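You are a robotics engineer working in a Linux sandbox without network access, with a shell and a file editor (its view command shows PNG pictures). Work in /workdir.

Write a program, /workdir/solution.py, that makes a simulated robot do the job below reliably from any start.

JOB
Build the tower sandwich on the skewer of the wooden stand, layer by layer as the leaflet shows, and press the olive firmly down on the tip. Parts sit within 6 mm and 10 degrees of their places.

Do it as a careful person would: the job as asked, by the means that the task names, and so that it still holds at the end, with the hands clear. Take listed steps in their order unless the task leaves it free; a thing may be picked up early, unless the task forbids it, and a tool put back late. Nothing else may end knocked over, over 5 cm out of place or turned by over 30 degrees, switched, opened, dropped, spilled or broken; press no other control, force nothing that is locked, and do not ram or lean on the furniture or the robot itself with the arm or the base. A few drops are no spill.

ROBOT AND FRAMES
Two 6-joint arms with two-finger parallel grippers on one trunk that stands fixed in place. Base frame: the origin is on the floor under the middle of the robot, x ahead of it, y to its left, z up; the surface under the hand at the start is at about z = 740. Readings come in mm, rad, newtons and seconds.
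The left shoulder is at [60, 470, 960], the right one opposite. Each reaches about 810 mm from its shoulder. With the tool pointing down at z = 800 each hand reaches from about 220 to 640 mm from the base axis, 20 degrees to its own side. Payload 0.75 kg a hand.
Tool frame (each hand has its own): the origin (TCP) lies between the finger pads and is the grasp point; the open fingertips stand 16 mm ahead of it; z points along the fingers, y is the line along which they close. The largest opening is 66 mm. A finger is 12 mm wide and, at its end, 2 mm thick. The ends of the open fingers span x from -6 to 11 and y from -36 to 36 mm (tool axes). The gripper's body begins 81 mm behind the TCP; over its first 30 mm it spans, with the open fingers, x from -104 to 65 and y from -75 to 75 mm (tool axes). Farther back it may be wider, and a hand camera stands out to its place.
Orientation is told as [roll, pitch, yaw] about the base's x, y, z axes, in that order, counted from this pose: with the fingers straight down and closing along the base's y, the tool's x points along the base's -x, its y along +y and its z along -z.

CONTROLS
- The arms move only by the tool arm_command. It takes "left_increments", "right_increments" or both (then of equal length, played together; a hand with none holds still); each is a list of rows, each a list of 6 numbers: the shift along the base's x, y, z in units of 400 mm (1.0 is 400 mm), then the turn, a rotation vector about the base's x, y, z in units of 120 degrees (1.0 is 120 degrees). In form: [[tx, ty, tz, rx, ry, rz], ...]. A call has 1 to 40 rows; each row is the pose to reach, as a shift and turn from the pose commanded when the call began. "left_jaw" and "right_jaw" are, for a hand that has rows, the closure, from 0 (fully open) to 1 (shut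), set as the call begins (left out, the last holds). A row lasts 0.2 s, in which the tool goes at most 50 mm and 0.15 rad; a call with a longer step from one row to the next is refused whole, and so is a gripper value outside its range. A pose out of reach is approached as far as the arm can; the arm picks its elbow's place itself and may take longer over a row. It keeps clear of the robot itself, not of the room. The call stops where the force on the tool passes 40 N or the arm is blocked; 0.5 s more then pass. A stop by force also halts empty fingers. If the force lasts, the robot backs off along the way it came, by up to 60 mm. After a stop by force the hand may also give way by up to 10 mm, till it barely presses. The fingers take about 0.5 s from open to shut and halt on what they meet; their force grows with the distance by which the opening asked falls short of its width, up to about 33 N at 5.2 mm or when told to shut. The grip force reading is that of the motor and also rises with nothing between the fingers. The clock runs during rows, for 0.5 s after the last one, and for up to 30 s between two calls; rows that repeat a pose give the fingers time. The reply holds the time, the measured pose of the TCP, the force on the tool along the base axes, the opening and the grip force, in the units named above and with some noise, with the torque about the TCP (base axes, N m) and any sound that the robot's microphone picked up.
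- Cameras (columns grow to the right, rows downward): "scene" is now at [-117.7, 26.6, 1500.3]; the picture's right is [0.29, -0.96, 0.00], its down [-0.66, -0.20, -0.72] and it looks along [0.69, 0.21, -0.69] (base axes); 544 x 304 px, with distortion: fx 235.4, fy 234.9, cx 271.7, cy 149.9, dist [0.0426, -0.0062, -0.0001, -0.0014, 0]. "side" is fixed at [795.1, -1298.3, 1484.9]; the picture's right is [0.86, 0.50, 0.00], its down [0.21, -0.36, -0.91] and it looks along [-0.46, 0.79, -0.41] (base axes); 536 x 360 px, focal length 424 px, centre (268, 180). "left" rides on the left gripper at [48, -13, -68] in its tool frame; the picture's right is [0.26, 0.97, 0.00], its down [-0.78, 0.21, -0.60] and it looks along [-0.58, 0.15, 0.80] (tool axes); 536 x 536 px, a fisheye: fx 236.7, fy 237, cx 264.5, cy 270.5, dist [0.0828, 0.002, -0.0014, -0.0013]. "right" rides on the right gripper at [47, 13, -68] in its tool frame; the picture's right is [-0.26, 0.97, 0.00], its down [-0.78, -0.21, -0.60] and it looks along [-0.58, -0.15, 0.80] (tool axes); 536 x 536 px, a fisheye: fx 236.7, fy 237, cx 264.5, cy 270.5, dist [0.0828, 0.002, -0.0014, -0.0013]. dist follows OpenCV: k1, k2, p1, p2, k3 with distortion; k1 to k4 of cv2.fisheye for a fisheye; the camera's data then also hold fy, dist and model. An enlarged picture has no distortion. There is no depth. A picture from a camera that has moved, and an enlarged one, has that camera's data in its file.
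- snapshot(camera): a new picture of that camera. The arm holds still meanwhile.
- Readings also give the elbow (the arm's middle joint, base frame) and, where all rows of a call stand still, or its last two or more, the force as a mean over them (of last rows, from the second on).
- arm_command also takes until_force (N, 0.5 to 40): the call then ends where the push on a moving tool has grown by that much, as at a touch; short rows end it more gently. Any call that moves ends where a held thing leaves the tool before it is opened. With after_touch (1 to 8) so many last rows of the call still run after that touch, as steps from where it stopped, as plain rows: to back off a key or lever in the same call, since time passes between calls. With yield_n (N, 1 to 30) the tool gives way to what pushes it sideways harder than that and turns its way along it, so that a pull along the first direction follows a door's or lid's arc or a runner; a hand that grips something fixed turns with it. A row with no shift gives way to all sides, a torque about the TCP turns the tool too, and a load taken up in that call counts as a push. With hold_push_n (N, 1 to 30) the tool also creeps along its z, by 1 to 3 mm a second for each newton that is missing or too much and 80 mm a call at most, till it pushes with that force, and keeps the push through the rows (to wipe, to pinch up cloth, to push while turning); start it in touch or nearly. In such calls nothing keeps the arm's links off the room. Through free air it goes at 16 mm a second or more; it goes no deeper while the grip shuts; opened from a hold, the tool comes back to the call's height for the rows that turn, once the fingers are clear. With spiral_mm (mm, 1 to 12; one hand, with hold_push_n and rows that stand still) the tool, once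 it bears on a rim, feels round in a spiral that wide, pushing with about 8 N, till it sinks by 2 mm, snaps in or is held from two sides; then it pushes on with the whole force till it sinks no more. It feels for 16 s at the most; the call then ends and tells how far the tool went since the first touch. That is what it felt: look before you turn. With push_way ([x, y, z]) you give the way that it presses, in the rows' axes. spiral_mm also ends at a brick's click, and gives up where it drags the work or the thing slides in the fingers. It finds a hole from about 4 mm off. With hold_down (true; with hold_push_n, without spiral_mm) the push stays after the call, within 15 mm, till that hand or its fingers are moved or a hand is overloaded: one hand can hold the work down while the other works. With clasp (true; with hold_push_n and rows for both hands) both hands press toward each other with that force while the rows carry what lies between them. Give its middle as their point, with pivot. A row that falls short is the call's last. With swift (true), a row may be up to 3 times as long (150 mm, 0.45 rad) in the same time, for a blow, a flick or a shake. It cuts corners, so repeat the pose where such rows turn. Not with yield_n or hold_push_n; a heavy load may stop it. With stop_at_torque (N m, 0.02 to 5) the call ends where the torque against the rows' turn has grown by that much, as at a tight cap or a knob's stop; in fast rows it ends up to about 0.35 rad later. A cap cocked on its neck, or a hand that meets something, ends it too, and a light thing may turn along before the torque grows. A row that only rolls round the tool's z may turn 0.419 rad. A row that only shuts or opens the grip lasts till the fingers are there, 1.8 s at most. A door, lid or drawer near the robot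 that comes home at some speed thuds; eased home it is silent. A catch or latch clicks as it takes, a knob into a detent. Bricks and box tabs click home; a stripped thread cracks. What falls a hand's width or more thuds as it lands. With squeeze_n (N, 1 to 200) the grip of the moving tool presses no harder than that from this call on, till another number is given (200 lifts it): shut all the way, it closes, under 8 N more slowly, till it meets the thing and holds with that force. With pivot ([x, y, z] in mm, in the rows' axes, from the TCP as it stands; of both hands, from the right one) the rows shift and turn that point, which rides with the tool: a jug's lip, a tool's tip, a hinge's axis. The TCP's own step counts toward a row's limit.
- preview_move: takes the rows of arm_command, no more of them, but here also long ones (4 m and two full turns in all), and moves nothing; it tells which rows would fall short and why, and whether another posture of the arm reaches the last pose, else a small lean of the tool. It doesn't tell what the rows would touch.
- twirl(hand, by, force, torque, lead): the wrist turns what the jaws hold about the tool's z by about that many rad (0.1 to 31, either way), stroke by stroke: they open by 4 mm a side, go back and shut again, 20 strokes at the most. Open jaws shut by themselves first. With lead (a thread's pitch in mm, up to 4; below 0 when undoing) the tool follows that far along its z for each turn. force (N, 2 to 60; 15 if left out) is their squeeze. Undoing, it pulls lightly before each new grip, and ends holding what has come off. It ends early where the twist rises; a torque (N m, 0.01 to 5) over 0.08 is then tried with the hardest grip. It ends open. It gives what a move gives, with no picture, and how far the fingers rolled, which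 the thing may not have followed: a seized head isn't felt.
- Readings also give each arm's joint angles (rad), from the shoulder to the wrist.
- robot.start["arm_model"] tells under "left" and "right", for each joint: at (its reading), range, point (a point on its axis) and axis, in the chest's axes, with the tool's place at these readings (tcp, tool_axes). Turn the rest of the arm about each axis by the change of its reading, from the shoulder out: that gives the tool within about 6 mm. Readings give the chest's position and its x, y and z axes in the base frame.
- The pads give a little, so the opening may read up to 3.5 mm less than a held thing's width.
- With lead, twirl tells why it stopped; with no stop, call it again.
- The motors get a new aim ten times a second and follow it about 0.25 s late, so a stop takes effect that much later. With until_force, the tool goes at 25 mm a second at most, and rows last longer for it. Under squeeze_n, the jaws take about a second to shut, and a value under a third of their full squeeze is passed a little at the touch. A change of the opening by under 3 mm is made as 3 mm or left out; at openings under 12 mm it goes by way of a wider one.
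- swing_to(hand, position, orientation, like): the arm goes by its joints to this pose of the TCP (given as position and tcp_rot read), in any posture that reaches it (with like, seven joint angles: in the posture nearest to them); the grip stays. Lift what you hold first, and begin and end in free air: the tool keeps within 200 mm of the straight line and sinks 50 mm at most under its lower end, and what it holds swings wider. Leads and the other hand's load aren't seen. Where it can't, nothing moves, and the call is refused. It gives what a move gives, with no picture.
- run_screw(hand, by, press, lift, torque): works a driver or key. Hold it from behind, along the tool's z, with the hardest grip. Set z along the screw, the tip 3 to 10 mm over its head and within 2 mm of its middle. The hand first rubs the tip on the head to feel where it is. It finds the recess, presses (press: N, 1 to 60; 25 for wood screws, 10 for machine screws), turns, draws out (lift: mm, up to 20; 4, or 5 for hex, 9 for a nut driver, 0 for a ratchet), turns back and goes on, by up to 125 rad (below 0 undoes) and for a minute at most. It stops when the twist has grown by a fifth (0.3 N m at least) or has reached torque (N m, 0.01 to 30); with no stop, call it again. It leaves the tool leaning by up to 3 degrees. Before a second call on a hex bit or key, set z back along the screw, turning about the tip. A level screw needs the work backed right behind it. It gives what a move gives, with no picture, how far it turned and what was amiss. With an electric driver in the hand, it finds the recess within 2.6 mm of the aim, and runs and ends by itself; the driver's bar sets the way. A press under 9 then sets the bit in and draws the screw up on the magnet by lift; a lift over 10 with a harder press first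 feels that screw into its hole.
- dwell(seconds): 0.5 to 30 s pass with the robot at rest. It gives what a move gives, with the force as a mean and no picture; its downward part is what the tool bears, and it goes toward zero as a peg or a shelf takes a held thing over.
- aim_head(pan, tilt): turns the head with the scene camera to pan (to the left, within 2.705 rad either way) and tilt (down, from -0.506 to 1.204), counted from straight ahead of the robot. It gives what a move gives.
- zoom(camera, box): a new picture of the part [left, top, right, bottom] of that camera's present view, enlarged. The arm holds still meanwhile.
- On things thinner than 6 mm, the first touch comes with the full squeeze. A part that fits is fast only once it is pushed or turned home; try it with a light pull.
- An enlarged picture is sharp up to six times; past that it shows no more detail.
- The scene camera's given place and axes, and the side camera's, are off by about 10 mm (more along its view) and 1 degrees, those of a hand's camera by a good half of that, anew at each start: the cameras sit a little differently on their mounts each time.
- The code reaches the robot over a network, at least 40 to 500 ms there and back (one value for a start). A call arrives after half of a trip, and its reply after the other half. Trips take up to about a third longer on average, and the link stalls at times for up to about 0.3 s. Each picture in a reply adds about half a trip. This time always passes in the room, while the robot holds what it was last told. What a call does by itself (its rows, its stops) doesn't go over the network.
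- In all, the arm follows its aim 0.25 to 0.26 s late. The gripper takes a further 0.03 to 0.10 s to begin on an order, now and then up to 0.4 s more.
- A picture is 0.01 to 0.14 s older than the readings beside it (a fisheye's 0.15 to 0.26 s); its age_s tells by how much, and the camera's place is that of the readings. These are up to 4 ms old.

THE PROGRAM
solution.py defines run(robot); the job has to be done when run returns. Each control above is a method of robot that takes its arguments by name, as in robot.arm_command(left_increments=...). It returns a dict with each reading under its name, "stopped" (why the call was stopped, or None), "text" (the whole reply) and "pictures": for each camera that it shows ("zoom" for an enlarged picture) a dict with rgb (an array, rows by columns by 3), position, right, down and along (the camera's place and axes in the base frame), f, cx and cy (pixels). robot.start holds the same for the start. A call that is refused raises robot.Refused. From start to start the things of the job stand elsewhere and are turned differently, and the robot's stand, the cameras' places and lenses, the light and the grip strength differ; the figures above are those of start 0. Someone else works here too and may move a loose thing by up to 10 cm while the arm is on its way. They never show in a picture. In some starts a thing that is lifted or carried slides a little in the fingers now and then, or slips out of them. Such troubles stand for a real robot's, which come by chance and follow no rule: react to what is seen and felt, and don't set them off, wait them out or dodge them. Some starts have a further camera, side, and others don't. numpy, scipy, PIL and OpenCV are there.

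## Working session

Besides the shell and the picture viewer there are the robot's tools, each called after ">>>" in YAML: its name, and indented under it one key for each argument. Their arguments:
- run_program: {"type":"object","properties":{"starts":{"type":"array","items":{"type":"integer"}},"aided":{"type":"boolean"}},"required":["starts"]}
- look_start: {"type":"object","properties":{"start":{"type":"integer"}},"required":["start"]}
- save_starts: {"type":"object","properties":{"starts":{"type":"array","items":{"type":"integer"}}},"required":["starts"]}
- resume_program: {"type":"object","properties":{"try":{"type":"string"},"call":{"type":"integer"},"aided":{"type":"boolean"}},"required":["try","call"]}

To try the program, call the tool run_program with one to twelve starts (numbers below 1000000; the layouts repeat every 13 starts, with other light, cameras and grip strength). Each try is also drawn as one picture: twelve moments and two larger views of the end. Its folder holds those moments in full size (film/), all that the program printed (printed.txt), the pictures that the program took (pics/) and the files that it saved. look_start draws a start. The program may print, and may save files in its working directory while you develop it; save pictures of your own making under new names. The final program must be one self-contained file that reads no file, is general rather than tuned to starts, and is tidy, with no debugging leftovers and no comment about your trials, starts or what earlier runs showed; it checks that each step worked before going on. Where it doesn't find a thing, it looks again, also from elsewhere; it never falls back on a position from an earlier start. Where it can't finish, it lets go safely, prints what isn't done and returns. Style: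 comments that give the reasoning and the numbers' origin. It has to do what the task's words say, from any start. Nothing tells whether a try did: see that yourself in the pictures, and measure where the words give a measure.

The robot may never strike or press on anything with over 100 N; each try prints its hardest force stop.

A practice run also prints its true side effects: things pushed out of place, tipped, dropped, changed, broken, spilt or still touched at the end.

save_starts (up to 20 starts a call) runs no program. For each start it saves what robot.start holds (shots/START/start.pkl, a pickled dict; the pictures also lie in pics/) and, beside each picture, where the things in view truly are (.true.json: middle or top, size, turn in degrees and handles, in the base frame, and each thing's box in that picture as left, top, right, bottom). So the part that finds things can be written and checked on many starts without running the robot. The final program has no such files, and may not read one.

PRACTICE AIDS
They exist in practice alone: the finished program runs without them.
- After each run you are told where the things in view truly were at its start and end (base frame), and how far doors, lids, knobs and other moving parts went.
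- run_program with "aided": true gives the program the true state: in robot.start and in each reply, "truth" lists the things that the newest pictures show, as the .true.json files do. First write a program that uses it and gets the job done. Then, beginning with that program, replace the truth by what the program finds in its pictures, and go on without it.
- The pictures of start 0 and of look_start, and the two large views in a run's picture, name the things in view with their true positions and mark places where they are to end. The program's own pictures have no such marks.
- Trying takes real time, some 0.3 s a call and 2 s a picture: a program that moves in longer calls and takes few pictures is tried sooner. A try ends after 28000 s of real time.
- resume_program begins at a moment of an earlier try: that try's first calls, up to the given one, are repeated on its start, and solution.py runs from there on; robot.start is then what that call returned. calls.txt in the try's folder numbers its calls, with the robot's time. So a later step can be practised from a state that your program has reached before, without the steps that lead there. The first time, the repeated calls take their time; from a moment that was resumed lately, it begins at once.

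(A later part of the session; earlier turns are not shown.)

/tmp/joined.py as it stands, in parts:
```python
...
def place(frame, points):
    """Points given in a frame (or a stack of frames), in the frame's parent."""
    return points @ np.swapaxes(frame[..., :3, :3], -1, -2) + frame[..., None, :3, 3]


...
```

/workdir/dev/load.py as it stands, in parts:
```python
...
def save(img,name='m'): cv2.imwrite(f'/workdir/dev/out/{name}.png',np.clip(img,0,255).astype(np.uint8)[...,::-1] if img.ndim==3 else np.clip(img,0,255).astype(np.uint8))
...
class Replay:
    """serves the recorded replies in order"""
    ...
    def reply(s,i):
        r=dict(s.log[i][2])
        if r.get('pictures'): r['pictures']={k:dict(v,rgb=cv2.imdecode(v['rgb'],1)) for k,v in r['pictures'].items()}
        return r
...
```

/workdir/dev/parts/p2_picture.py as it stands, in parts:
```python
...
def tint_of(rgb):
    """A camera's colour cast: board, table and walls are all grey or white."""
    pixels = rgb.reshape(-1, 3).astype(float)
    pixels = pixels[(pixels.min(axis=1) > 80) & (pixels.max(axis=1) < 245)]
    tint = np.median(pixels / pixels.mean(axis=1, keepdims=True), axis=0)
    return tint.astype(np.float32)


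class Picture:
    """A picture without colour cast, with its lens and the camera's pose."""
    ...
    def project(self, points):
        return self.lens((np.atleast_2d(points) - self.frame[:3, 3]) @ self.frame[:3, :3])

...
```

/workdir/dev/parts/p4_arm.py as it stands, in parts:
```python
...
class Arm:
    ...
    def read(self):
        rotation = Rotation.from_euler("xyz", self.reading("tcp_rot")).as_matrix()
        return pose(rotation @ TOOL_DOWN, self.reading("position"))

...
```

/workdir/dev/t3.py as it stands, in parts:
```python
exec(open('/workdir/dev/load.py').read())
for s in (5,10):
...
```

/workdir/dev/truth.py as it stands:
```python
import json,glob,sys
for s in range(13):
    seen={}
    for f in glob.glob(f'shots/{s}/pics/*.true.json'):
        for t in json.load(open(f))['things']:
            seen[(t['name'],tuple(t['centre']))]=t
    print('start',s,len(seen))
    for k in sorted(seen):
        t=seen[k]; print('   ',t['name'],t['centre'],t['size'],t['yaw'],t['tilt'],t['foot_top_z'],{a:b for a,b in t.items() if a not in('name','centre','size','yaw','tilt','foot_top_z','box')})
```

```bash
cd /workdir && cat dev/parts/p5_calib.py dev/parts/p6_table.py dev/parts/p8_job.py dev/e4.py dev/load.py dev/rec.py dev/build.sh
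```

```text
# ---------------------------------------------------------------- calibration

SCENE_SPREAD = np.array([12, 12, 12, 0.02, 0.02, 0.02])  # the scene camera's likely error


def top_of(piece):
    return piece.middle + piece.axis * np.sign(piece.axis[2]) * piece.kind.height / 2


def viewpoints(arm, marks, boxes, count):
    """Clear postures, as unlike each other as may be, from which many holes can be seen."""
    draw = np.random.default_rng(0).uniform
    spots = np.c_[draw(260, 640, 2500), draw(-430, 600, 2500), draw(850, 1080, 2500)]
    heading = np.arctan2(*(spots - arm.chain.shoulder).T[1::-1])
    tools = pose(leaning(heading + draw(-1.5, 1.5, 2500), draw(-0.3, 0.85, 2500)), spots)
    angles = arm.angles_for(tools)
    usable = arm.slack(angles) > 0.1
    tools, angles = tools[usable], angles[usable]
    in_tool = place(np.linalg.inv(tools), marks) - arm.mount[:3, 3]
    in_view = angle_between(in_tool, arm.mount[:3, 2]) < 0.95
    # The fingers hide what lies to the sides, ahead of the line to their tips.
    in_view &= (np.abs(in_tool[..., 1]) < 0.25 * np.linalg.norm(in_tool, axis=-1)) | (
        in_tool[..., 0] > -0.4 * in_tool[..., 2])
    seen = np.sum(in_view & (np.linalg.norm(in_tool, axis=-1) < 420), axis=1)
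    seen[arm.clearance(boxes, angles) < 55] = 0  # the readings may be 30 mm off as yet
    good = np.flatnonzero(seen >= min(6, np.sort(seen)[-4 * count]))
    features = np.c_[angles[good] * [1.5, 2, 2, 1, 1.5, 0.7], tools[good, 2, 3] / 150]
    chosen = [np.argmax(seen[good])]
    while len(chosen) < count:
        apart = np.linalg.norm(features[:, None] - features[chosen], axis=2)
        chosen.append(np.argmax(apart.min(axis=1)))
    tour, here = [], arm.angles
    while chosen:
        nearest = min(chosen, key=lambda i: np.abs(angles[good[i]] - here).sum())
        chosen.remove(nearest)
        tour.append(tools[good[nearest]])
        here = angles[good[nearest]]
    return tour


def match_holes(picture, blobs, pieces, marks, search):
    """Pairs (blob, mark). With `search`, the camera's aim may be far off and is found first."""
    if not blobs:
        return []
    rays = picture.rays(np.array([blob.hole for blob in blobs]))
    wanted = unit(marks - picture.frame[:3, 3])
    alike = np.array([[blob.colour_cost(piece.kind) < 12 for piece in pieces] for blob in blobs])
    turns, gate = [np.eye(3)], 0.012
    if search:
        near = alike & (angle_between(rays[:, None], wanted) < 0.25)
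        turns += [from_rotvec(np.cross(rays[i], wanted[j])) for i, j in np.argwhere(near)]
        gate = 0.08
    tables = [np.where(alike, angle_between((rays @ r.T)[:, None], wanted), 9) for r in turns]
    best = min(tables, key=lambda table: np.minimum(table.min(axis=1), gate).sum())
    return [(blobs[i], j) for i, j in enumerate(best.argmin(axis=1))
            if best[i, j] < gate and best[:, j].argmin() == i]


def calibrate(arms, views, mosaic, pieces):
    """Fit the arms' errors so that all pictures agree on where the pieces' holes are.

    `views` holds each arm's pictures. Returns the scene camera's error, and for each arm
    how many sightings agree with the result.
    """
    first_marks = np.array([top_of(piece) for piece in pieces])
    heights = np.array([BOARD_Z + piece.kind.height for piece in pieces])
    level = np.array([piece.tilt < 0.15 for piece in pieces])
    scene_rays = mosaic.bearings(np.array([piece.blob.hole for piece in pieces]))
    holes = {id(p): [b for b in find_blobs(p, least=110) if b.area < 7000 and b.hole is not None
                     and p.shows(b.hole[None], 15)[0]] for group in views for p in group}
    spread = np.r_[Arm.SPREAD, Arm.SPREAD, SCENE_SPREAD, [20, 20, 8] * len(pieces)]
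    size = len(Arm.SPREAD)

    def unpack(x):
        x = x * spread
        return (x[:2 * size].reshape(2, size), x[2 * size:2 * size + 6],
                first_marks + x[2 * size + 6:].reshape(-1, 3))

    def misses(x):
        errors, scene, marks = unpack(x)
        # A hole's middle is found to a quarter of a fisheye's pixel, or 1 mrad.
        groups = []
        for arm, own, (angles, given, number, mark, rays) in zip(arms, errors, sightings):
            frames = (arm.correction(angles, own) @ given @ arm.mount_error(own))[number]
            local = np.einsum("ni,nij->nj", marks[mark] - frames[:, :3, 3], frames[:, :3, :3])
            groups.append((unit(local) - rays) / 0.001)
        frame = nudged(mosaic.given, scene)
        groups.append((unit((marks - frame[:3, 3]) @ frame[:3, :3]) - scene_rays) / 0.0005)
        # Most level pieces lie on the board; the others fall out as outliers.
        return groups + [(marks[level, 2:] - heights[level, None]) / 0.4]

    def residuals(x, trust):
        return np.concatenate([(m * t).ravel() for m, t in zip(misses(x), trust)] + [x])

    x = np.zeros(len(spread))
    for search, scales in ((True, (60, 30, 12)), (True, (20, 8, 4)), (False, (6, 3)),
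                           (False, (3, 2.5, 2.5))):
        sightings = []
        for group in views:
            rows = [(number, mark, picture.bearings(blob.hole)[0])
                    for number, picture in enumerate(group) for blob, mark in
                    match_holes(picture, holes[id(picture)], pieces, unpack(x)[2], search)]
            if len(rows) < 10:
                return np.zeros(6), [0, 0]
            sightings.append((np.array([p.angles for p in group]),
                              np.array([p.given for p in group]), *map(np.array, zip(*rows))))
        for scale in scales:
            trust = [1 / (1 + np.sum(m ** 2, axis=1, keepdims=True) / scale ** 2)
                     for m in misses(x)]
            trust = [t * min(1, 4 / scale) for t in trust]
            x = least_squares(residuals, x, args=(trust,), max_nfev=3).x
        for arm, errors, group in zip(arms, unpack(x)[0], views):
            arm.errors = errors
            for picture in group:
                arm.relocate(picture)
    global DEV; DEV = (unpack(x), misses(x), sightings)  # DEV
    return unpack(x)[1], [np.sum(np.linalg.norm(m, axis=1) < 3) for m in misses(x)[:2]]


# ---------------------------------------------------------------- the table

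def strongest_edge(grey, picture, origin, heading, offsets, half_length, sweep, height):
    """Search lines on the table, across `heading`, for a fall in brightness along it.

    Returns the best heading for each offset and the median fall along that line.
    """
    falls = []
    headings = heading + np.arange(-sweep, sweep + 1e-6, 0.005)
    for angle in headings:
        ahead, along = turn(2, angle).T[:2]
        grid = (np.r_[origin[:2], height] + offsets[:, None, None] * ahead
                + np.linspace(-half_length, half_length, 41)[:, None] * along)
        before, after = (picture.sample(picture.project((grid + side * ahead).reshape(-1, 3))
                                        .reshape(len(offsets), -1, 2), grey) for side in (-2, 2))
        falls.append(np.median(before - after, axis=1))
    return headings[np.argmax(falls, axis=0)], np.max(falls, axis=0)


def find_board(mosaic, inside):
    """The board as a box: going out from a point on it, the first long fall in brightness."""
    grey, middle, yaw, halves = mosaic.smooth.mean(axis=2), np.r_[inside[:2], 0], 0.0, []
    white = np.percentile(grey, 90)
    for quarter, half_length in ((0, 250), (1, 110)):
        reach = []
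        for heading in (yaw + quarter * np.pi / 2, yaw + quarter * np.pi / 2 + np.pi):
            offsets = np.arange(20.0, 640)
            headings, falls = strongest_edge(grey, mosaic, middle, heading, offsets, half_length,
                                             0 if reach or quarter else 0.15, BOARD_Z)
            first = np.argmax(falls > min(0.1 * white, 0.7 * falls.max()))
            best = first + np.argmax(falls[first:first + 12])
            reach.append(offsets[best])
            if not quarter and len(reach) == 1:
                yaw = headings[best]
        middle = middle + turn(2, yaw)[:, quarter] * (reach[0] - reach[1]) / 2
        halves.append(sum(reach) / 2)
    return Box(*middle[:2], yaw, *halves, 0, BOARD_Z)


def find_leaflet(mosaic, blobs):
    """The leaflet as boxes, from the tower printed in its middle and its lower edge."""
    towers = [b for b in blobs if b.area > 2500 and b.window[0].start < 15]
    if not towers:
        return []
    tower = max(towers, key=lambda blob: blob.area)
    rim = mosaic.on_level(np.argwhere(tower.mask)[:, ::-1] + tower.corner, TABLE_Z)
    foot = rim[rim[:, 0] < rim[:, 0].min() + 20].mean(axis=0)
    offsets = np.arange(5.0, 70)
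    headings, falls = strongest_edge(mosaic.smooth.mean(axis=2), mosaic, foot, np.pi, offsets,
                                     170, 0.5, TABLE_Z)
    yaw = headings[np.argmax(falls)] - np.pi
    back = turn(2, yaw)[:, 0]
    foot = foot - back * offsets[np.argmax(falls)]
    # A tent card 430 mm wide and 300 mm high whose face leans back by 100 mm: five steps.
    return [Box(*(foot + back * 110)[:2], yaw, 110 - 20 * step, 220, 0, TABLE_Z + 60 * (step + 1))
            for step in range(5)]


# ---------------------------------------------------------------- the job

class Job:
    def __init__(self, robot):
        self.link = Link(robot)
        self.arms = [Arm(self.link, "left"), Arm(self.link, "right")]
        self.scene_error = np.zeros(6)
        self.stand = None  # x, y of the skewer
        self.board = Box(500, 100, 0, 300, 650, 0, BOARD_Z)  # anywhere, until it has been seen
        self.leaflet = []
        self.pieces = []  # those that lie about
        self.layers = []  # kinds on the skewer

    @property
    def stack_top(self):
        return PLATE_TOP + sum(kind.height for kind in self.layers)

    def boxes(self, without=None, skewer=True):
        found = [self.board] + self.leaflet
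        found += [box_around(piece) for piece in self.pieces if piece is not without]
        found.append(post(*self.stand, PLATE.width / 2, PLATE_TOP))
        top = PLATE_TOP
        for kind in self.layers:
            top += kind.height
            found.append(post(*self.stand, np.linalg.norm(vertices(kind)[:, :2], axis=1).max(), top))
        if skewer:  # thicker than it is, as a touch at the tip would topple the stand
            found.append(post(*self.stand, 10, TIP_Z + 5))
        return found

    def parking(self, arm):
        """Before its own shoulder and high up, a hand hides nothing of the table."""
        return pose(leaning(0, 0.3), (300, arm.sign * 520, 1120))

    def park(self, arm):
        if np.linalg.norm(gap(arm.tool, self.parking(arm))[:3]) > 40:
            arm.travel(self.parking(arm), self.boxes(), rest=0)

    def clear_view(self):
        """Lift the hands over the height of skewer and leaflet, wherever those are, and park."""
        for arm in self.arms:
            arm.glide(shifted(arm.tool, UP * max(1090 - arm.tool[2, 3], 0)), rest=0)
        for arm in self.arms:
            arm.travel(self.parking(arm), [Box(500, 100, 0, 400, 700, 0, TIP_Z + 20)], rest=0)
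        eye = np.array(self.link.robot.start["pictures"]["scene"]["position"])
        ahead = np.array([470, np.mean(WORK_Y), BOARD_Z]) - eye
        self.link.command("aim_head", pan=0.0,
                          tilt=float(np.arctan2(-ahead[2], ahead[0])))
        self.link.command("dwell", seconds=0.5)

    def overview(self):
        """The table, stitched from six enlarged parts of the scene camera's view."""
        wide = self.link.picture("scene")
        tiles = []
        xs, ys = np.array([WORK_X[0], 480, WORK_X[1]]), np.linspace(*WORK_Y, 4)
        for i in range(2):
            for j in range(3):
                corners = wide.project([(x, y, BOARD_Z) for x in xs[i:i + 2] for y in ys[j:j + 2]])
                low = np.maximum(corners.min(axis=0) - 3, 0)
                high = np.minimum(corners.max(axis=0) + 3, wide.size)
                tiles.append(self.link.picture("scene", np.r_[low, high]))
        mosaic = stitch(wide, tiles)
        mosaic.frame = nudged(mosaic.given, self.scene_error)
        return mosaic

    def prepare(self):
        self.clear_view()
        mosaic = self.overview()
        blobs = find_blobs(mosaic, least=200)
        white = np.percentile(mosaic.rgb.mean(axis=2), 90)
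        plate = identify([b for b in blobs if b.area > 12000], [PLATE], white)[0]
        self.stand = plate.middle[:2]
        self.leaflet = find_leaflet(mosaic, blobs)
        self.pieces = identify([b for b in blobs if b.area < 6000], RECIPE, white)
        marked = [p for p in self.pieces if p.blob.hole is not None and p.tilt < 0.7]
        views = []
        for arm in self.arms:
            views.append([])
            for tool in viewpoints(arm, np.array([top_of(p) for p in marked]), self.boxes(), 12):
                arm.travel(tool, self.boxes(), margin=50)
                views[-1].append(arm.look())
            self.park(arm)
        self.scene_error, agreeing = calibrate(self.arms, views, mosaic, marked)
        mosaic.frame = nudged(mosaic.given, self.scene_error)
        self.board = find_board(mosaic, self.stand)
        self.leaflet = find_leaflet(mosaic, blobs)
        self.pieces = identify([b for b in blobs if b.area < 6000], RECIPE, white)
        self.views, self.mosaic, self.marked = views, mosaic, marked  # DEV
        print("agreeing", agreeing, len(self.pieces), self.board, self.leaflet[:1])  # DEV

def run(robot):
    job=Job(robot); job.prepare()
    L,R=job.arms
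    for a in job.arms: print(a.errors*np.r_[[1000]*10,[1]*4,[1000]*3])
    # close-ups of every kind, two views each
    seen=set(); shots=[]
    for p in job.pieces:
        if p.kind in seen or p.tilt>.15 or p.middle[0]>620: continue
        arm=L if p.middle[1]>0 else R
        az=np.arctan2(*(p.middle-arm.chain.shoulder)[1::-1]); n=0
        for lean,back,yaws in((0.0,50,(0,.5,-.5,1,-1)),(.7,55,(.7,-.7,1.2,-1.2,0)),(-.35,60,(0,1,-1))):
            for dy in yaws:
                Rm=leaning(az+dy,lean); T=pose(Rm,p.middle+back*unit(UP+Rm@unit(arm.camera[:3,3])))
                q=arm.angles_for(T)
                if arm.slack(q)>0 and arm.clearance(job.boxes(),q)>15:
                    arm.travel(T,job.boxes()); pic=arm.look(p.middle,p.kind.width*.9); shots.append((p.kind.name,p.frame,len(robot.log)-1,arm.side,pic.frame)); n+=1; break
        seen.add(p.kind)
    for a in job.arms: job.park(a)
    # the skewer from round about
    tip=np.r_[job.stand,TIP_Z]
    for arm in job.arms:
        az=np.arctan2(*(tip-arm.chain.shoulder)[1::-1])
        for dy in(-.7,0,.7):
            Rm=leaning(az+dy,.85); T=pose(Rm,tip-turn(2,az+dy)[:,0]*45+UP*10); q=arm.angles_for(T)
            if arm.slack(q)>0:
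                arm.travel(T,job.boxes()); pic=arm.look(tip-UP*12,30); shots.append(('tip',pose(np.eye(3),tip),len(robot.log)-1,arm.side,pic.frame))
        job.park(arm)
    # the right hand's shape
    L.travel(pose(leaning(-1.57,.95),(300,200,1120)),job.boxes())
    for yaw,jaw in((0,0),(1.57,0),(1.57,1)):
        R.travel(pose(leaning(yaw,0),(300,-150,1060)),job.boxes(),jaw=jaw)
        for c,r in(((0,0,-90),150),((0,0,-35),70)):
            pic=L.look(place(R.tool,np.array([c]))[0],r); shots.append(('hand',R.tool,len(robot.log)-1,'left',pic.frame))
    R.look()
    pickle.dump(shots,open('shots.pkl','wb'))
import glob,pickle,sys,json,os,time
_src=''.join(open(f).read() for f in sorted(glob.glob('/workdir/dev/parts/p*.py')))
open('/tmp/joined.py','w').write(_src)
exec(compile(_src,'/tmp/joined.py','exec'))
np.set_printoptions(precision=2,suppress=True,linewidth=220)
def save(img,name='m'): cv2.imwrite(f'/workdir/dev/out/{name}.png',np.clip(img,0,255).astype(np.uint8)[...,::-1] if img.ndim==3 else np.clip(img,0,255).astype(np.uint8))
def truth(s):
    seen={}
    for f in glob.glob(f'/workdir/shots/{s%13}/pics/*.true.json'):
        for t in json.load(open(f))['things']: seen[(t['name'],tuple(t['centre']))]=t
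    return list(seen.values())
class Replay:
    """serves the recorded replies in order"""
    class Refused(Exception): pass
    def __init__(s,run):
        d=pickle.load(open(f'/workdir/runs/{run}/rec.pkl','rb')); s.start=d['start']; s.log=d['log']; s.i=0
    def reply(s,i):
        r=dict(s.log[i][2])
        if r.get('pictures'): r['pictures']={k:dict(v,rgb=cv2.imdecode(v['rgb'],1)) for k,v in r['pictures'].items()}
        return r
    def __getattr__(s,name):
        def f(**kw):
            if s.i>=len(s.log): raise EOFError
            assert s.log[s.i][0]==name,(s.i,s.log[s.i][0],name)
            s.i+=1; return s.reply(s.i-1)
        return f


# ---- DEV recorder
import pickle, traceback, time
np.set_printoptions(precision=2, suppress=True, linewidth=200)
class Rec:
    def __init__(s, robot):
        s._r = robot; s.start = robot.start; s.Refused = robot.Refused; s.log = []
    def __getattr__(s, name):
        def f(**kw):
            r = getattr(s._r, name)(**kw)
            c = {k: v for k, v in r.items()}
            if c.get("pictures"):
                c["pictures"] = {k: dict(v, rgb=cv2.imencode(".png", v["rgb"])[1]) for k, v in c["pictures"].items()}
            s.log.append((name, kw, c))
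            if r.get("stopped"): print("  [call %d %s stopped: %s]" % (len(s.log), name, r["stopped"]))
            return r
        return f
_run = run
def run(robot):
    global REC
    REC = r = Rec(robot)
    try: _run(r)
    except Exception: traceback.print_exc(file=__import__("sys").stdout)
    finally: pickle.dump(dict(start=robot.start, log=r.log), open("rec.pkl", "wb"))
#!/bin/bash
# build.sh [experiment.py] : dev build with recorder;  build.sh final : clean build
cd /workdir
if [ "$1" = final ]; then cat dev/parts/p*.py | grep -v '# DEV$' > solution.py
else cat dev/parts/p*.py $1 dev/rec.py > solution.py; fi
python3 -m py_compile solution.py
```

```bash
cd /workdir && cat runs/006_start3/printed.txt; ls runs/006_start3 runs/006_start3/pics | head -120; python3 dev/truth.py | head -60
```

```text
agreeing [np.int64(69), np.int64(57)] 19 Box(x=np.float64(458.41420524760014), y=np.float64(92.54690995490603), yaw=np.float64(0.005000000000000143), half_x=np.float64(159.0), half_y=np.float64(439.0), corner=0, top=752.0) [Box(x=np.float64(762.3176259233346), y=np.float64(195.46647274356295), yaw=np.float64(0.015000000000000568), half_x=110, half_y=220, corner=0, top=800.0)]
[ 2.73  1.08  4.67  7.66  9.89 -1.72 -0.12 -3.38  9.94 -1.03  0.06 -1.88  1.24 10.67 -4.12  0.04 -0.44]
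[ -5.22   0.37   3.34  29.62 -12.26  23.69   1.55  -3.76  -9.01   9.08   1.65  -1.78  -0.48  -2.85  -6.46  10.88  10.96]
runs/006_start3:
calls.txt
film
film.png
pics
printed.txt
rec.pkl
shots.pkl
solution.py

runs/006_start3/pics:
000_left.json
000_left.png
000_right.json
000_right.png
000_scene.json
000_scene.png
000_side.json
000_side.png
009_scene.json
009_scene.png
010_zoom.json
010_zoom.png
011_zoom.json
011_zoom.png
012_zoom.json
012_zoom.png
013_zoom.json
013_zoom.png
014_zoom.json
014_zoom.png
015_zoom.json
015_zoom.png
018_left.json
018_left.png
020_left.json
020_left.png
023_left.json
023_left.png
025_left.json
025_left.png
028_left.json
028_left.png
030_left.json
030_left.png
033_left.json
033_left.png
036_left.json
036_left.png
038_left.json
038_left.png
041_left.json
041_left.png
044_left.json
044_left.png
047_left.json
047_left.png
051_right.json
051_right.png
053_right.json
053_right.png
056_right.json
056_right.png
058_right.json
058_right.png
061_right.json
061_right.png
064_right.json
064_right.png
066_right.json
066_right.png
069_right.json
069_right.png
071_right.json
071_right.png
074_right.json
074_right.png
076_right.json
076_right.png
079_right.json
079_right.png
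083_zoom.json
083_zoom.png
085_zoom.json
085_zoom.png
088_zoom.json
088_zoom.png
090_zoom.json
090_zoom.png
093_zoom.json
093_zoom.png
095_zoom.json
095_zoom.png
098_zoom.json
098_zoom.png
100_zoom.json
100_zoom.png
103_zoom.json
103_zoom.png
105_zoom.json
105_zoom.png
108_zoom.json
108_zoom.png
110_zoom.json
110_zoom.png
112_zoom.json
112_zoom.png
115_zoom.json
115_zoom.png
117_zoom.json
117_zoom.png
119_zoom.json
119_zoom.png
122_zoom.json
122_zoom.png
124_zoom.json
124_zoom.png
126_zoom.json
126_zoom.png
129_zoom.json
start 0 16
    cheddar square [351.0, -79.0, 756.0] [44.0, 44.0, 9.0] 150.0 0 [752.0, 761.0] {}
    cheddar square [629.0, -116.0, 756.0] [44.0, 44.0, 9.0] -83.0 0 [752.0, 761.0] {}
    chicken patty [645.0, 197.0, 758.0] [54.0, 54.0, 13.0] 87.0 0 [752.0, 765.0] {}
    cucumber round [390.0, -165.0, 756.0] [37.0, 37.0, 9.0] 51.0 0 [752.0, 761.0] {}
    cucumber round [392.0, -231.0, 756.0] [37.0, 37.0, 9.0] 80.0 0 [752.0, 761.0] {}
    large toast square [628.0, 313.0, 758.0] [55.0, 55.0, 12.0] -92.0 0 [752.0, 764.0] {}
    large toast square [674.0, 440.0, 757.0] [55.0, 55.0, 12.0] -151.0 19 [739.0, 775.0] {}
    medium toast square [367.0, 288.0, 758.0] [45.0, 45.0, 12.0] 124.0 0 [752.0, 764.0] {}
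    medium toast square [522.0, 479.0, 758.0] [45.0, 45.0, 12.0] -121.0 0 [752.0, 764.0] {}
    omelette square [502.0, 242.0, 757.0] [49.0, 49.0, 11.0] 10.0 0 [752.0, 763.0] {}
    sausage round [457.0, -296.0, 757.0] [42.0, 42.0, 10.0] 160.0 0 [752.0, 762.0] {}
    sausage round [514.0, -190.0, 757.0] [42.0, 42.0, 10.0] -2.0 0 [752.0, 762.0] {}
    small toast square [364.0, 208.0, 758.0] [34.0, 34.0, 12.0] 119.0 0 [752.0, 764.0] {}
    tomato round [644.0, -289.0, 756.0] [50.0, 50.0, 9.0] -111.0 0 [752.0, 761.0] {}
    tomato round [683.0, -191.0, 752.0] [50.0, 50.0, 9.0] 71.0 19 [738.0, 767.0] {}
    wooden skewer stand [515.0, 106.0, 874.0] [150.0, 150.0, 245.0] 87.0 0 [752.0, 997.0] {}
start 1 16
    cheddar square [377.0, -94.0, 756.0] [44.0, 44.0, 9.0] 174.0 0 [752.0, 761.0] {}
    cheddar square [575.0, 133.0, 756.0] [44.0, 44.0, 9.0] -136.0 0 [752.0, 761.0] {}
    chicken patty [573.0, 295.0, 758.0] [54.0, 54.0, 13.0] 19.0 0 [752.0, 765.0] {}
    cucumber round [335.0, -239.0, 756.0] [37.0, 37.0, 9.0] -141.0 0 [752.0, 761.0] {}
    cucumber round [335.0, -166.0, 756.0] [37.0, 37.0, 9.0] 122.0 0 [752.0, 761.0] {}
    large toast square [582.0, 508.0, 758.0] [55.0, 55.0, 12.0] -30.0 0 [752.0, 764.0] {}
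    large toast square [672.0, 383.0, 746.0] [55.0, 55.0, 12.0] 153.0 0 [740.0, 752.0] {}
    medium toast square [445.0, 519.0, 758.0] [45.0, 45.0, 12.0] 51.0 0 [752.0, 764.0] {}
    medium toast square [449.0, 336.0, 758.0] [45.0, 45.0, 12.0] -108.0 0 [752.0, 764.0] {}
    omelette square [465.0, 245.0, 757.0] [49.0, 49.0, 11.0] -91.0 0 [752.0, 763.0] {}
    sausage round [429.0, -257.0, 757.0] [42.0, 42.0, 10.0] 173.0 0 [752.0, 762.0] {}
    sausage round [497.0, -244.0, 757.0] [42.0, 42.0, 10.0] 85.0 0 [752.0, 762.0] {}
    small toast square [296.0, 421.0, 757.0] [34.0, 34.0, 12.0] -126.0 31 [739.0, 774.0] {}
    tomato round [541.0, -163.0, 756.0] [50.0, 50.0, 9.0] -103.0 0 [752.0, 761.0] {}
    tomato round [588.0, -286.0, 756.0] [50.0, 50.0, 9.0] 63.0 0 [752.0, 761.0] {}
    wooden skewer stand [384.0, 118.0, 874.0] [150.0, 150.0, 245.0] -81.0 0 [752.0, 997.0] {}
start 2 16
    cheddar square [294.0, -53.0, 754.0] [44.0, 44.0, 9.0] 129.0 20 [740.0, 769.0] {}
    cheddar square [710.0, -192.0, 744.0] [44.0, 44.0, 9.0] 87.0 0 [740.0, 749.0] {}
    chicken patty [573.0, 150.0, 758.0] [54.0, 54.0, 13.0] -103.0 0 [752.0, 765.0] {}
    cucumber round [375.0, -160.0, 756.0] [37.0, 37.0, 9.0] -86.0 0 [752.0, 761.0] {}
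    cucumber round [419.0, -307.0, 756.0] [37.0, 37.0, 9.0] -5.0 0 [752.0, 761.0] {}
    large toast square [610.0, 513.0, 758.0] [55.0, 55.0, 12.0] 53.0 0 [752.0, 764.0] {}
    large toast square [705.0, 395.0, 746.0] [55.0, 55.0, 12.0] 20.0 0 [740.0, 752.0] {}
    medium toast square [305.0, 372.0, 758.0] [45.0, 45.0, 12.0] -100.0 0 [752.0, 764.0] {}
    medium toast square [475.0, 419.0, 758.0] [45.0, 45.0, 12.0] -43.0 0 [752.0, 764.0] {}
    omelette square [449.0, 230.0, 757.0] [49.0, 49.0, 11.0] -114.0 0 [752.0, 763.0] {}
    sausage round [364.0, -219.0, 757.0] [42.0, 42.0, 10.0] -100.0 0 [752.0, 762.0] {}
    sausage round [611.0, -315.0, 757.0] [42.0, 42.0, 10.0] 6.0 0 [752.0, 762.0] {}
    small toast square [314.0, 16.0, 758.0] [34.0, 34.0, 12.0] -128.0 0 [752.0, 764.0] {}
    tomato round [535.0, -241.0, 756.0] [50.0, 50.0, 9.0] 157.0 0 [752.0, 761.0] {}
    tomato round [560.0, -160.0, 756.0] [50.0, 50.0, 9.0] -91.0 0 [752.0, 761.0] {}
    wooden skewer stand [450.0, 90.0, 874.0] [150.0, 150.0, 245.0] -90.0 0 [752.0, 997.0] {}
start 3 16
    cheddar square [417.0, -122.0, 756.0] [44.0, 44.0, 9.0] 20.0 0 [752.0, 761.0] {}
    cheddar square [542.0, -80.0, 756.0] [44.0, 44.0, 9.0] 158.0 0 [752.0, 761.0] {}
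    chicken patty [538.0, 217.0, 758.0] [54.0, 54.0, 13.0] 110.0 0 [752.0, 765.0] {}
    cucumber round [374.0, -305.0, 756.0] [37.0, 37.0, 9.0] 81.0 0 [752.0, 761.0] {}
    cucumber round [387.0, -240.0, 756.0] [37.0, 37.0, 9.0] -82.0 0 [752.0, 761.0] {}
    large toast square [507.0, 513.0, 758.0] [55.0, 55.0, 12.0] -66.0 0 [752.0, 764.0] {}
    large toast square [577.0, 337.0, 758.0] [55.0, 55.0, 12.0] 77.0 0 [752.0, 764.0] {}
    medium toast square [306.0, 376.0, 758.0] [45.0, 45.0, 12.0] -171.0 0 [752.0, 764.0] {}Traceback (most recent call last):
  File "/workdir/dev/truth.py", line 9, in <module>
    t=seen[k]; print('   ',t['name'],t['centre'],t['size'],t['yaw'],t['tilt'],t['foot_top_z'],{a:b for a,b in t.items() if a not in('name','centre','size','yaw','tilt','foot_top_z','box')})
               ~~~~~^^^^^^^^^^^^^^^^^^^^^^^^^^^^^^^^^^^^^^^^^^^^^^^^^^^^^^^^^^^^^^^^^^^^^^^^^^^^^^^^^^^^^^^^^^^^^^^^^^^^^^^^^^^^^^^^^^^^^^^^^^^^^^^^^^^^^^^^^^^^^^^^^^^^^^^^^^^^^^^^^^^^^^^^^
BrokenPipeError: [Errno 32] Broken pipe
```

View /workdir/start0/pics/000_side.png

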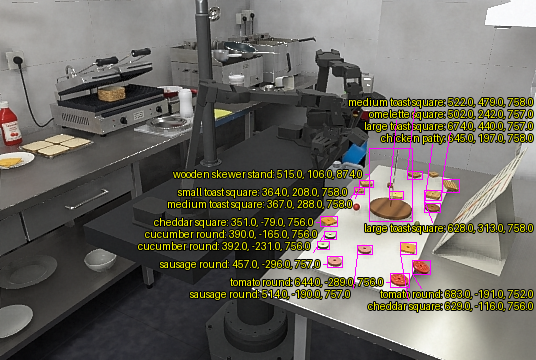

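```bash
cd /workdir && cat > dev/t4.py <<'E'
exec(open('/workdir/dev/load.py').read())
rp=Replay('006_start3'); shots=pickle.load(open('/workdir/runs/006_start3/shots.pkl','rb'))
tints={n:tint_of(d['rgb']) for n,d in rp.start['pictures'].items()}
ims=[]
for name,fr,i,side,cam in shots:
    r=rp.reply(i); P=Picture(r['pictures']['zoom'],tints[side]); P.frame=cam
    print(i,name,side,P.size,P.focal,fr[:3,3],cam[:3,3])
    if name not in('hand','tip'): ims.append(cv2.resize(P.rgb,(220,220)))
while len(ims)%7: ims.append(ims[0]*0)
save(np.vstack([np.hstack(ims[i:i+7]) for i in range(0,len(ims),7)]))
E
python3 dev/t4.py
```

```text
64 large toast left [536 536] [608.4 608.4] [577.55 341.04 755.7 ] [516.68 341.78 867.34]
66 large toast left [536 536] [539.3 539.3] [577.55 341.04 755.7 ] [488.77 286.14 809.47]
68 large toast left [536 536] [660.7 660.7] [577.55 341.04 755.7 ] [552.28 359.17 887.56]
70 olive left [536 536] [1252.6 1252.6] [582.85  76.63 763.51] [544.27 175.64 832.76]
72 tomato right [536 536] [758.6 758.6] [ 557.34 -215.36  754.35] [ 488.86 -234.92  874.93]
74 tomato right [536 536] [704.1 704.1] [ 557.34 -215.36  754.35] [ 491.48 -318.64  805.29]
76 tomato right [536 536] [805.3 805.3] [ 557.34 -215.36  754.35] [ 538.44 -245.65  897.47]
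78 cheddar right [536 536] [804.7 804.7] [545.01 -76.73 753.85] [ 505.22 -189.48  824.05]
80 chicken patty left [536 536] [555.4 555.4] [538.93 221.2  756.11] [480.18 236.82 850.52]
82 chicken patty left [536 536] [550.8 550.8] [538.93 221.2  756.11] [443.33 184.32 827.45]
84 chicken patty left [536 536] [672.4 672.4] [538.93 221.2  756.11] [524.25 196.39 888.85]
86 medium toast left [536 536] [724.4 724.4] [474.5  355.77 755.82] [413.48 356.21 859.65]
88 medium toast left [536 536] [680.6 680.6] [474.5  355.77 755.82] [386.63 301.39 819.54]
90 medium toast left [536 536] [851.9 851.9] [474.5  355.77 755.82] [444.6  345.59 892.87]
92 sausage right [536 536] [851.2 851.2] [ 457.22 -261.14  754.95] [ 389.26 -282.29  863.56]
94 sausage right [536 536] [853.2 853.2] [ 457.22 -261.14  754.95] [ 393.51 -364.47  815.07]
96 sausage right [536 536] [987.7 987.7] [ 457.22 -261.14  754.95] [ 419.76 -265.72  900.45]
98 cucumber right [536 536] [997. 997.] [ 389.72 -238.46  754.05] [ 325.96 -267.95  867.23]
100 cucumber right [536 536] [950.5 950.5] [ 389.72 -238.46  754.05] [ 344.46 -347.95  824.45]
102 cucumber right [536 536] [1132.2 1132.2] [ 389.72 -238.46  754.05] [ 354.55 -245.77  902.7 ]
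104 small toast left [536 536] [1011.2 1011.2] [364.82 473.11 756.02] [307.56 458.19 867.02]
106 small toast left [536 536] [898.9 898.9] [364.82 473.11 756.02] [300.55 394.31 830.4 ]
108 small toast left [536 536] [1134.6 1134.6] [364.82 473.11 756.02] [341.21 457.8  895.44]
112 tip left [536 536] [1032.9 1032.9] [448.5  75.5 997. ] [ 425.6   195.25 1017.35]
114 tip left [536 536] [989.5 989.5] [448.5  75.5 997. ] [ 359.81  152.71 1009.23]
116 tip left [536 536] [990.4 990.4] [448.5  75.5 997. ] [ 330.26   78.88 1019.02]
119 tip right [536 536] [1137. 1137.] [448.5  75.5 997. ] [ 316.12   50.71 1014.24]
121 tip right [536 536] [1093.7 1093.7] [448.5  75.5 997. ] [362.93 -23.19 996.65]
123 tip right [536 536] [1108.5 1108.5] [448.5  75.5 997. ] [ 448.02  -56.95 1015.38]
127 hand left [536 536] [684.6 684.6] [ 299.76 -150.46 1063.93] [ 286.18  274.81 1130.18]
128 hand left [536 536] [1358.6 1358.6] [ 299.76 -150.46 1063.93] [ 286.18  274.81 1130.07]
130 hand left [536 536] [689.9 689.9] [ 299.01 -151.94 1063.17] [ 286.37  274.41 1129.77]
131 hand left [536 536] [1358.6 1358.6] [ 299.01 -151.94 1063.17] [ 286.38  274.41 1129.77]
133 hand left [536 536] [685.9 685.9] [ 299.95 -152.43 1065.58] [ 286.37  274.31 1129.57]
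134 hand left [536 536] [1360.4 1360.4] [ 299.95 -152.43 1065.58] [ 286.38  274.31 1129.57]
```

View /workdir/dev/out/m.png

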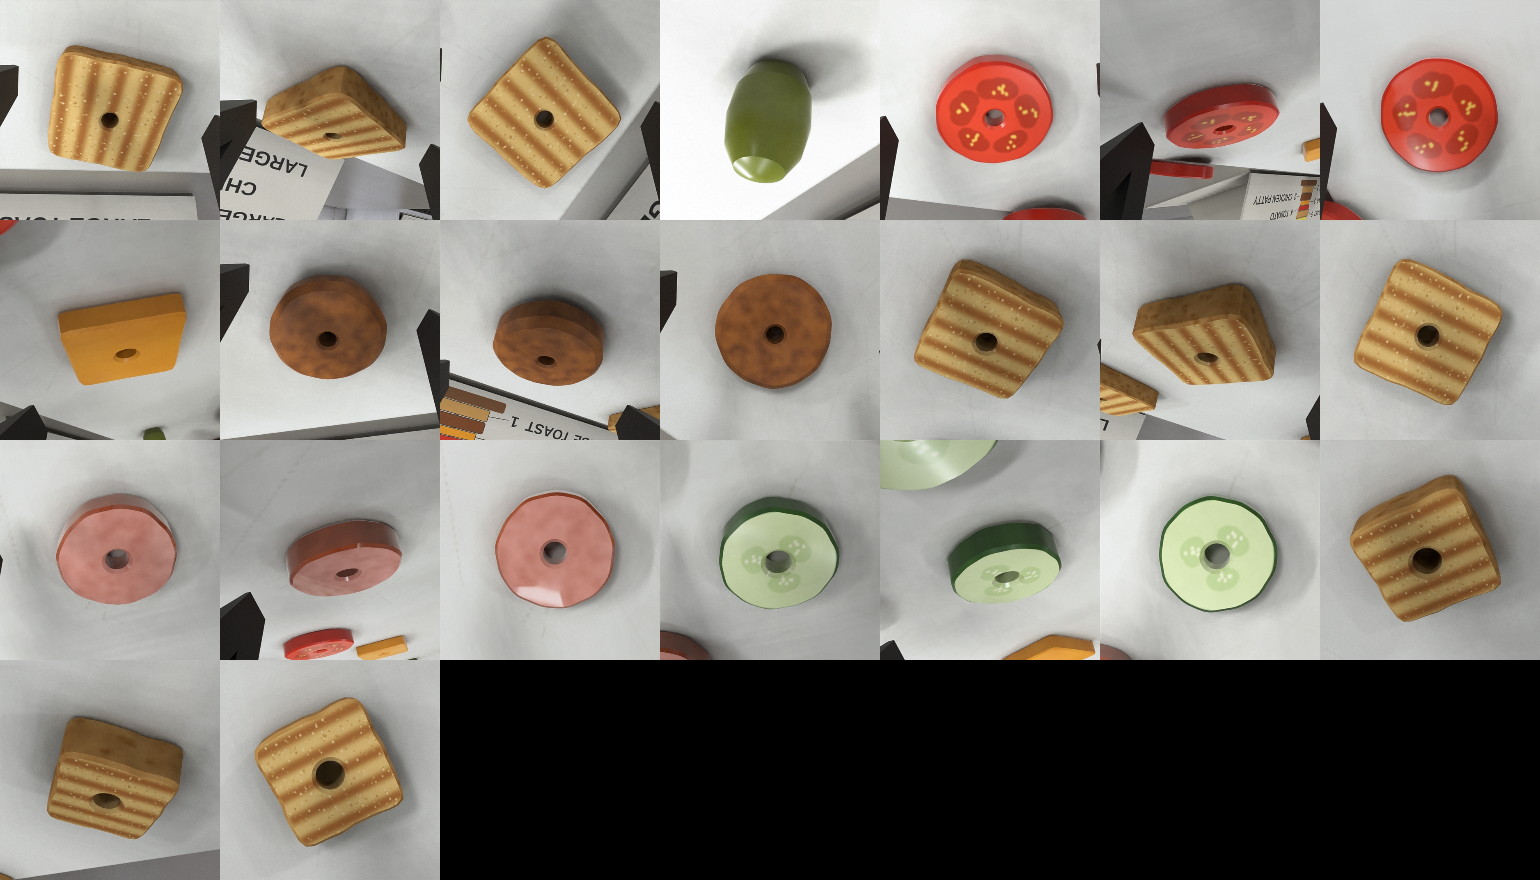

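```bash
cd /workdir && cat > dev/t4.py <<'E'
exec(open('/workdir/dev/load.py').read())
rp=Replay('006_start3'); shots=pickle.load(open('/workdir/runs/006_start3/shots.pkl','rb'))
tints={n:tint_of(d['rgb']) for n,d in rp.start['pictures'].items()}
ims=[];hs=[]
for name,fr,i,side,cam in shots:
    r=rp.reply(i); P=Picture(r['pictures']['zoom'],tints[side]); P.frame=cam
    im=P.rgb.copy()
    if name=='tip':
        for p in P.project([(452,94,997),(452,94,977)]): cv2.circle(im,tuple(p.astype(int).tolist()),3,(255,0,0),-1)
        ims.append(im)
    if name=='hand':
        for p in P.project(place(fr,np.array([(0,0,0),(0,0,16),(0,33,16),(0,-33,16),(0,0,-81),(-104,0,-81),(65,0,-81),(0,75,-81),(0,-75,-81),(47,13,-68),(0,0,-111)]))): cv2.circle(im,tuple(p.astype(int).tolist()),3,(255,0,0),-1)
        hs.append(im)
save(np.vstack([np.hstack(ims[i:i+3]) for i in (0,3)]),'m')
save(np.vstack([np.hstack(hs[i::2]) for i in (0,1)]),'h')
E
python3 dev/t4.py
```

```text
(no output)
```

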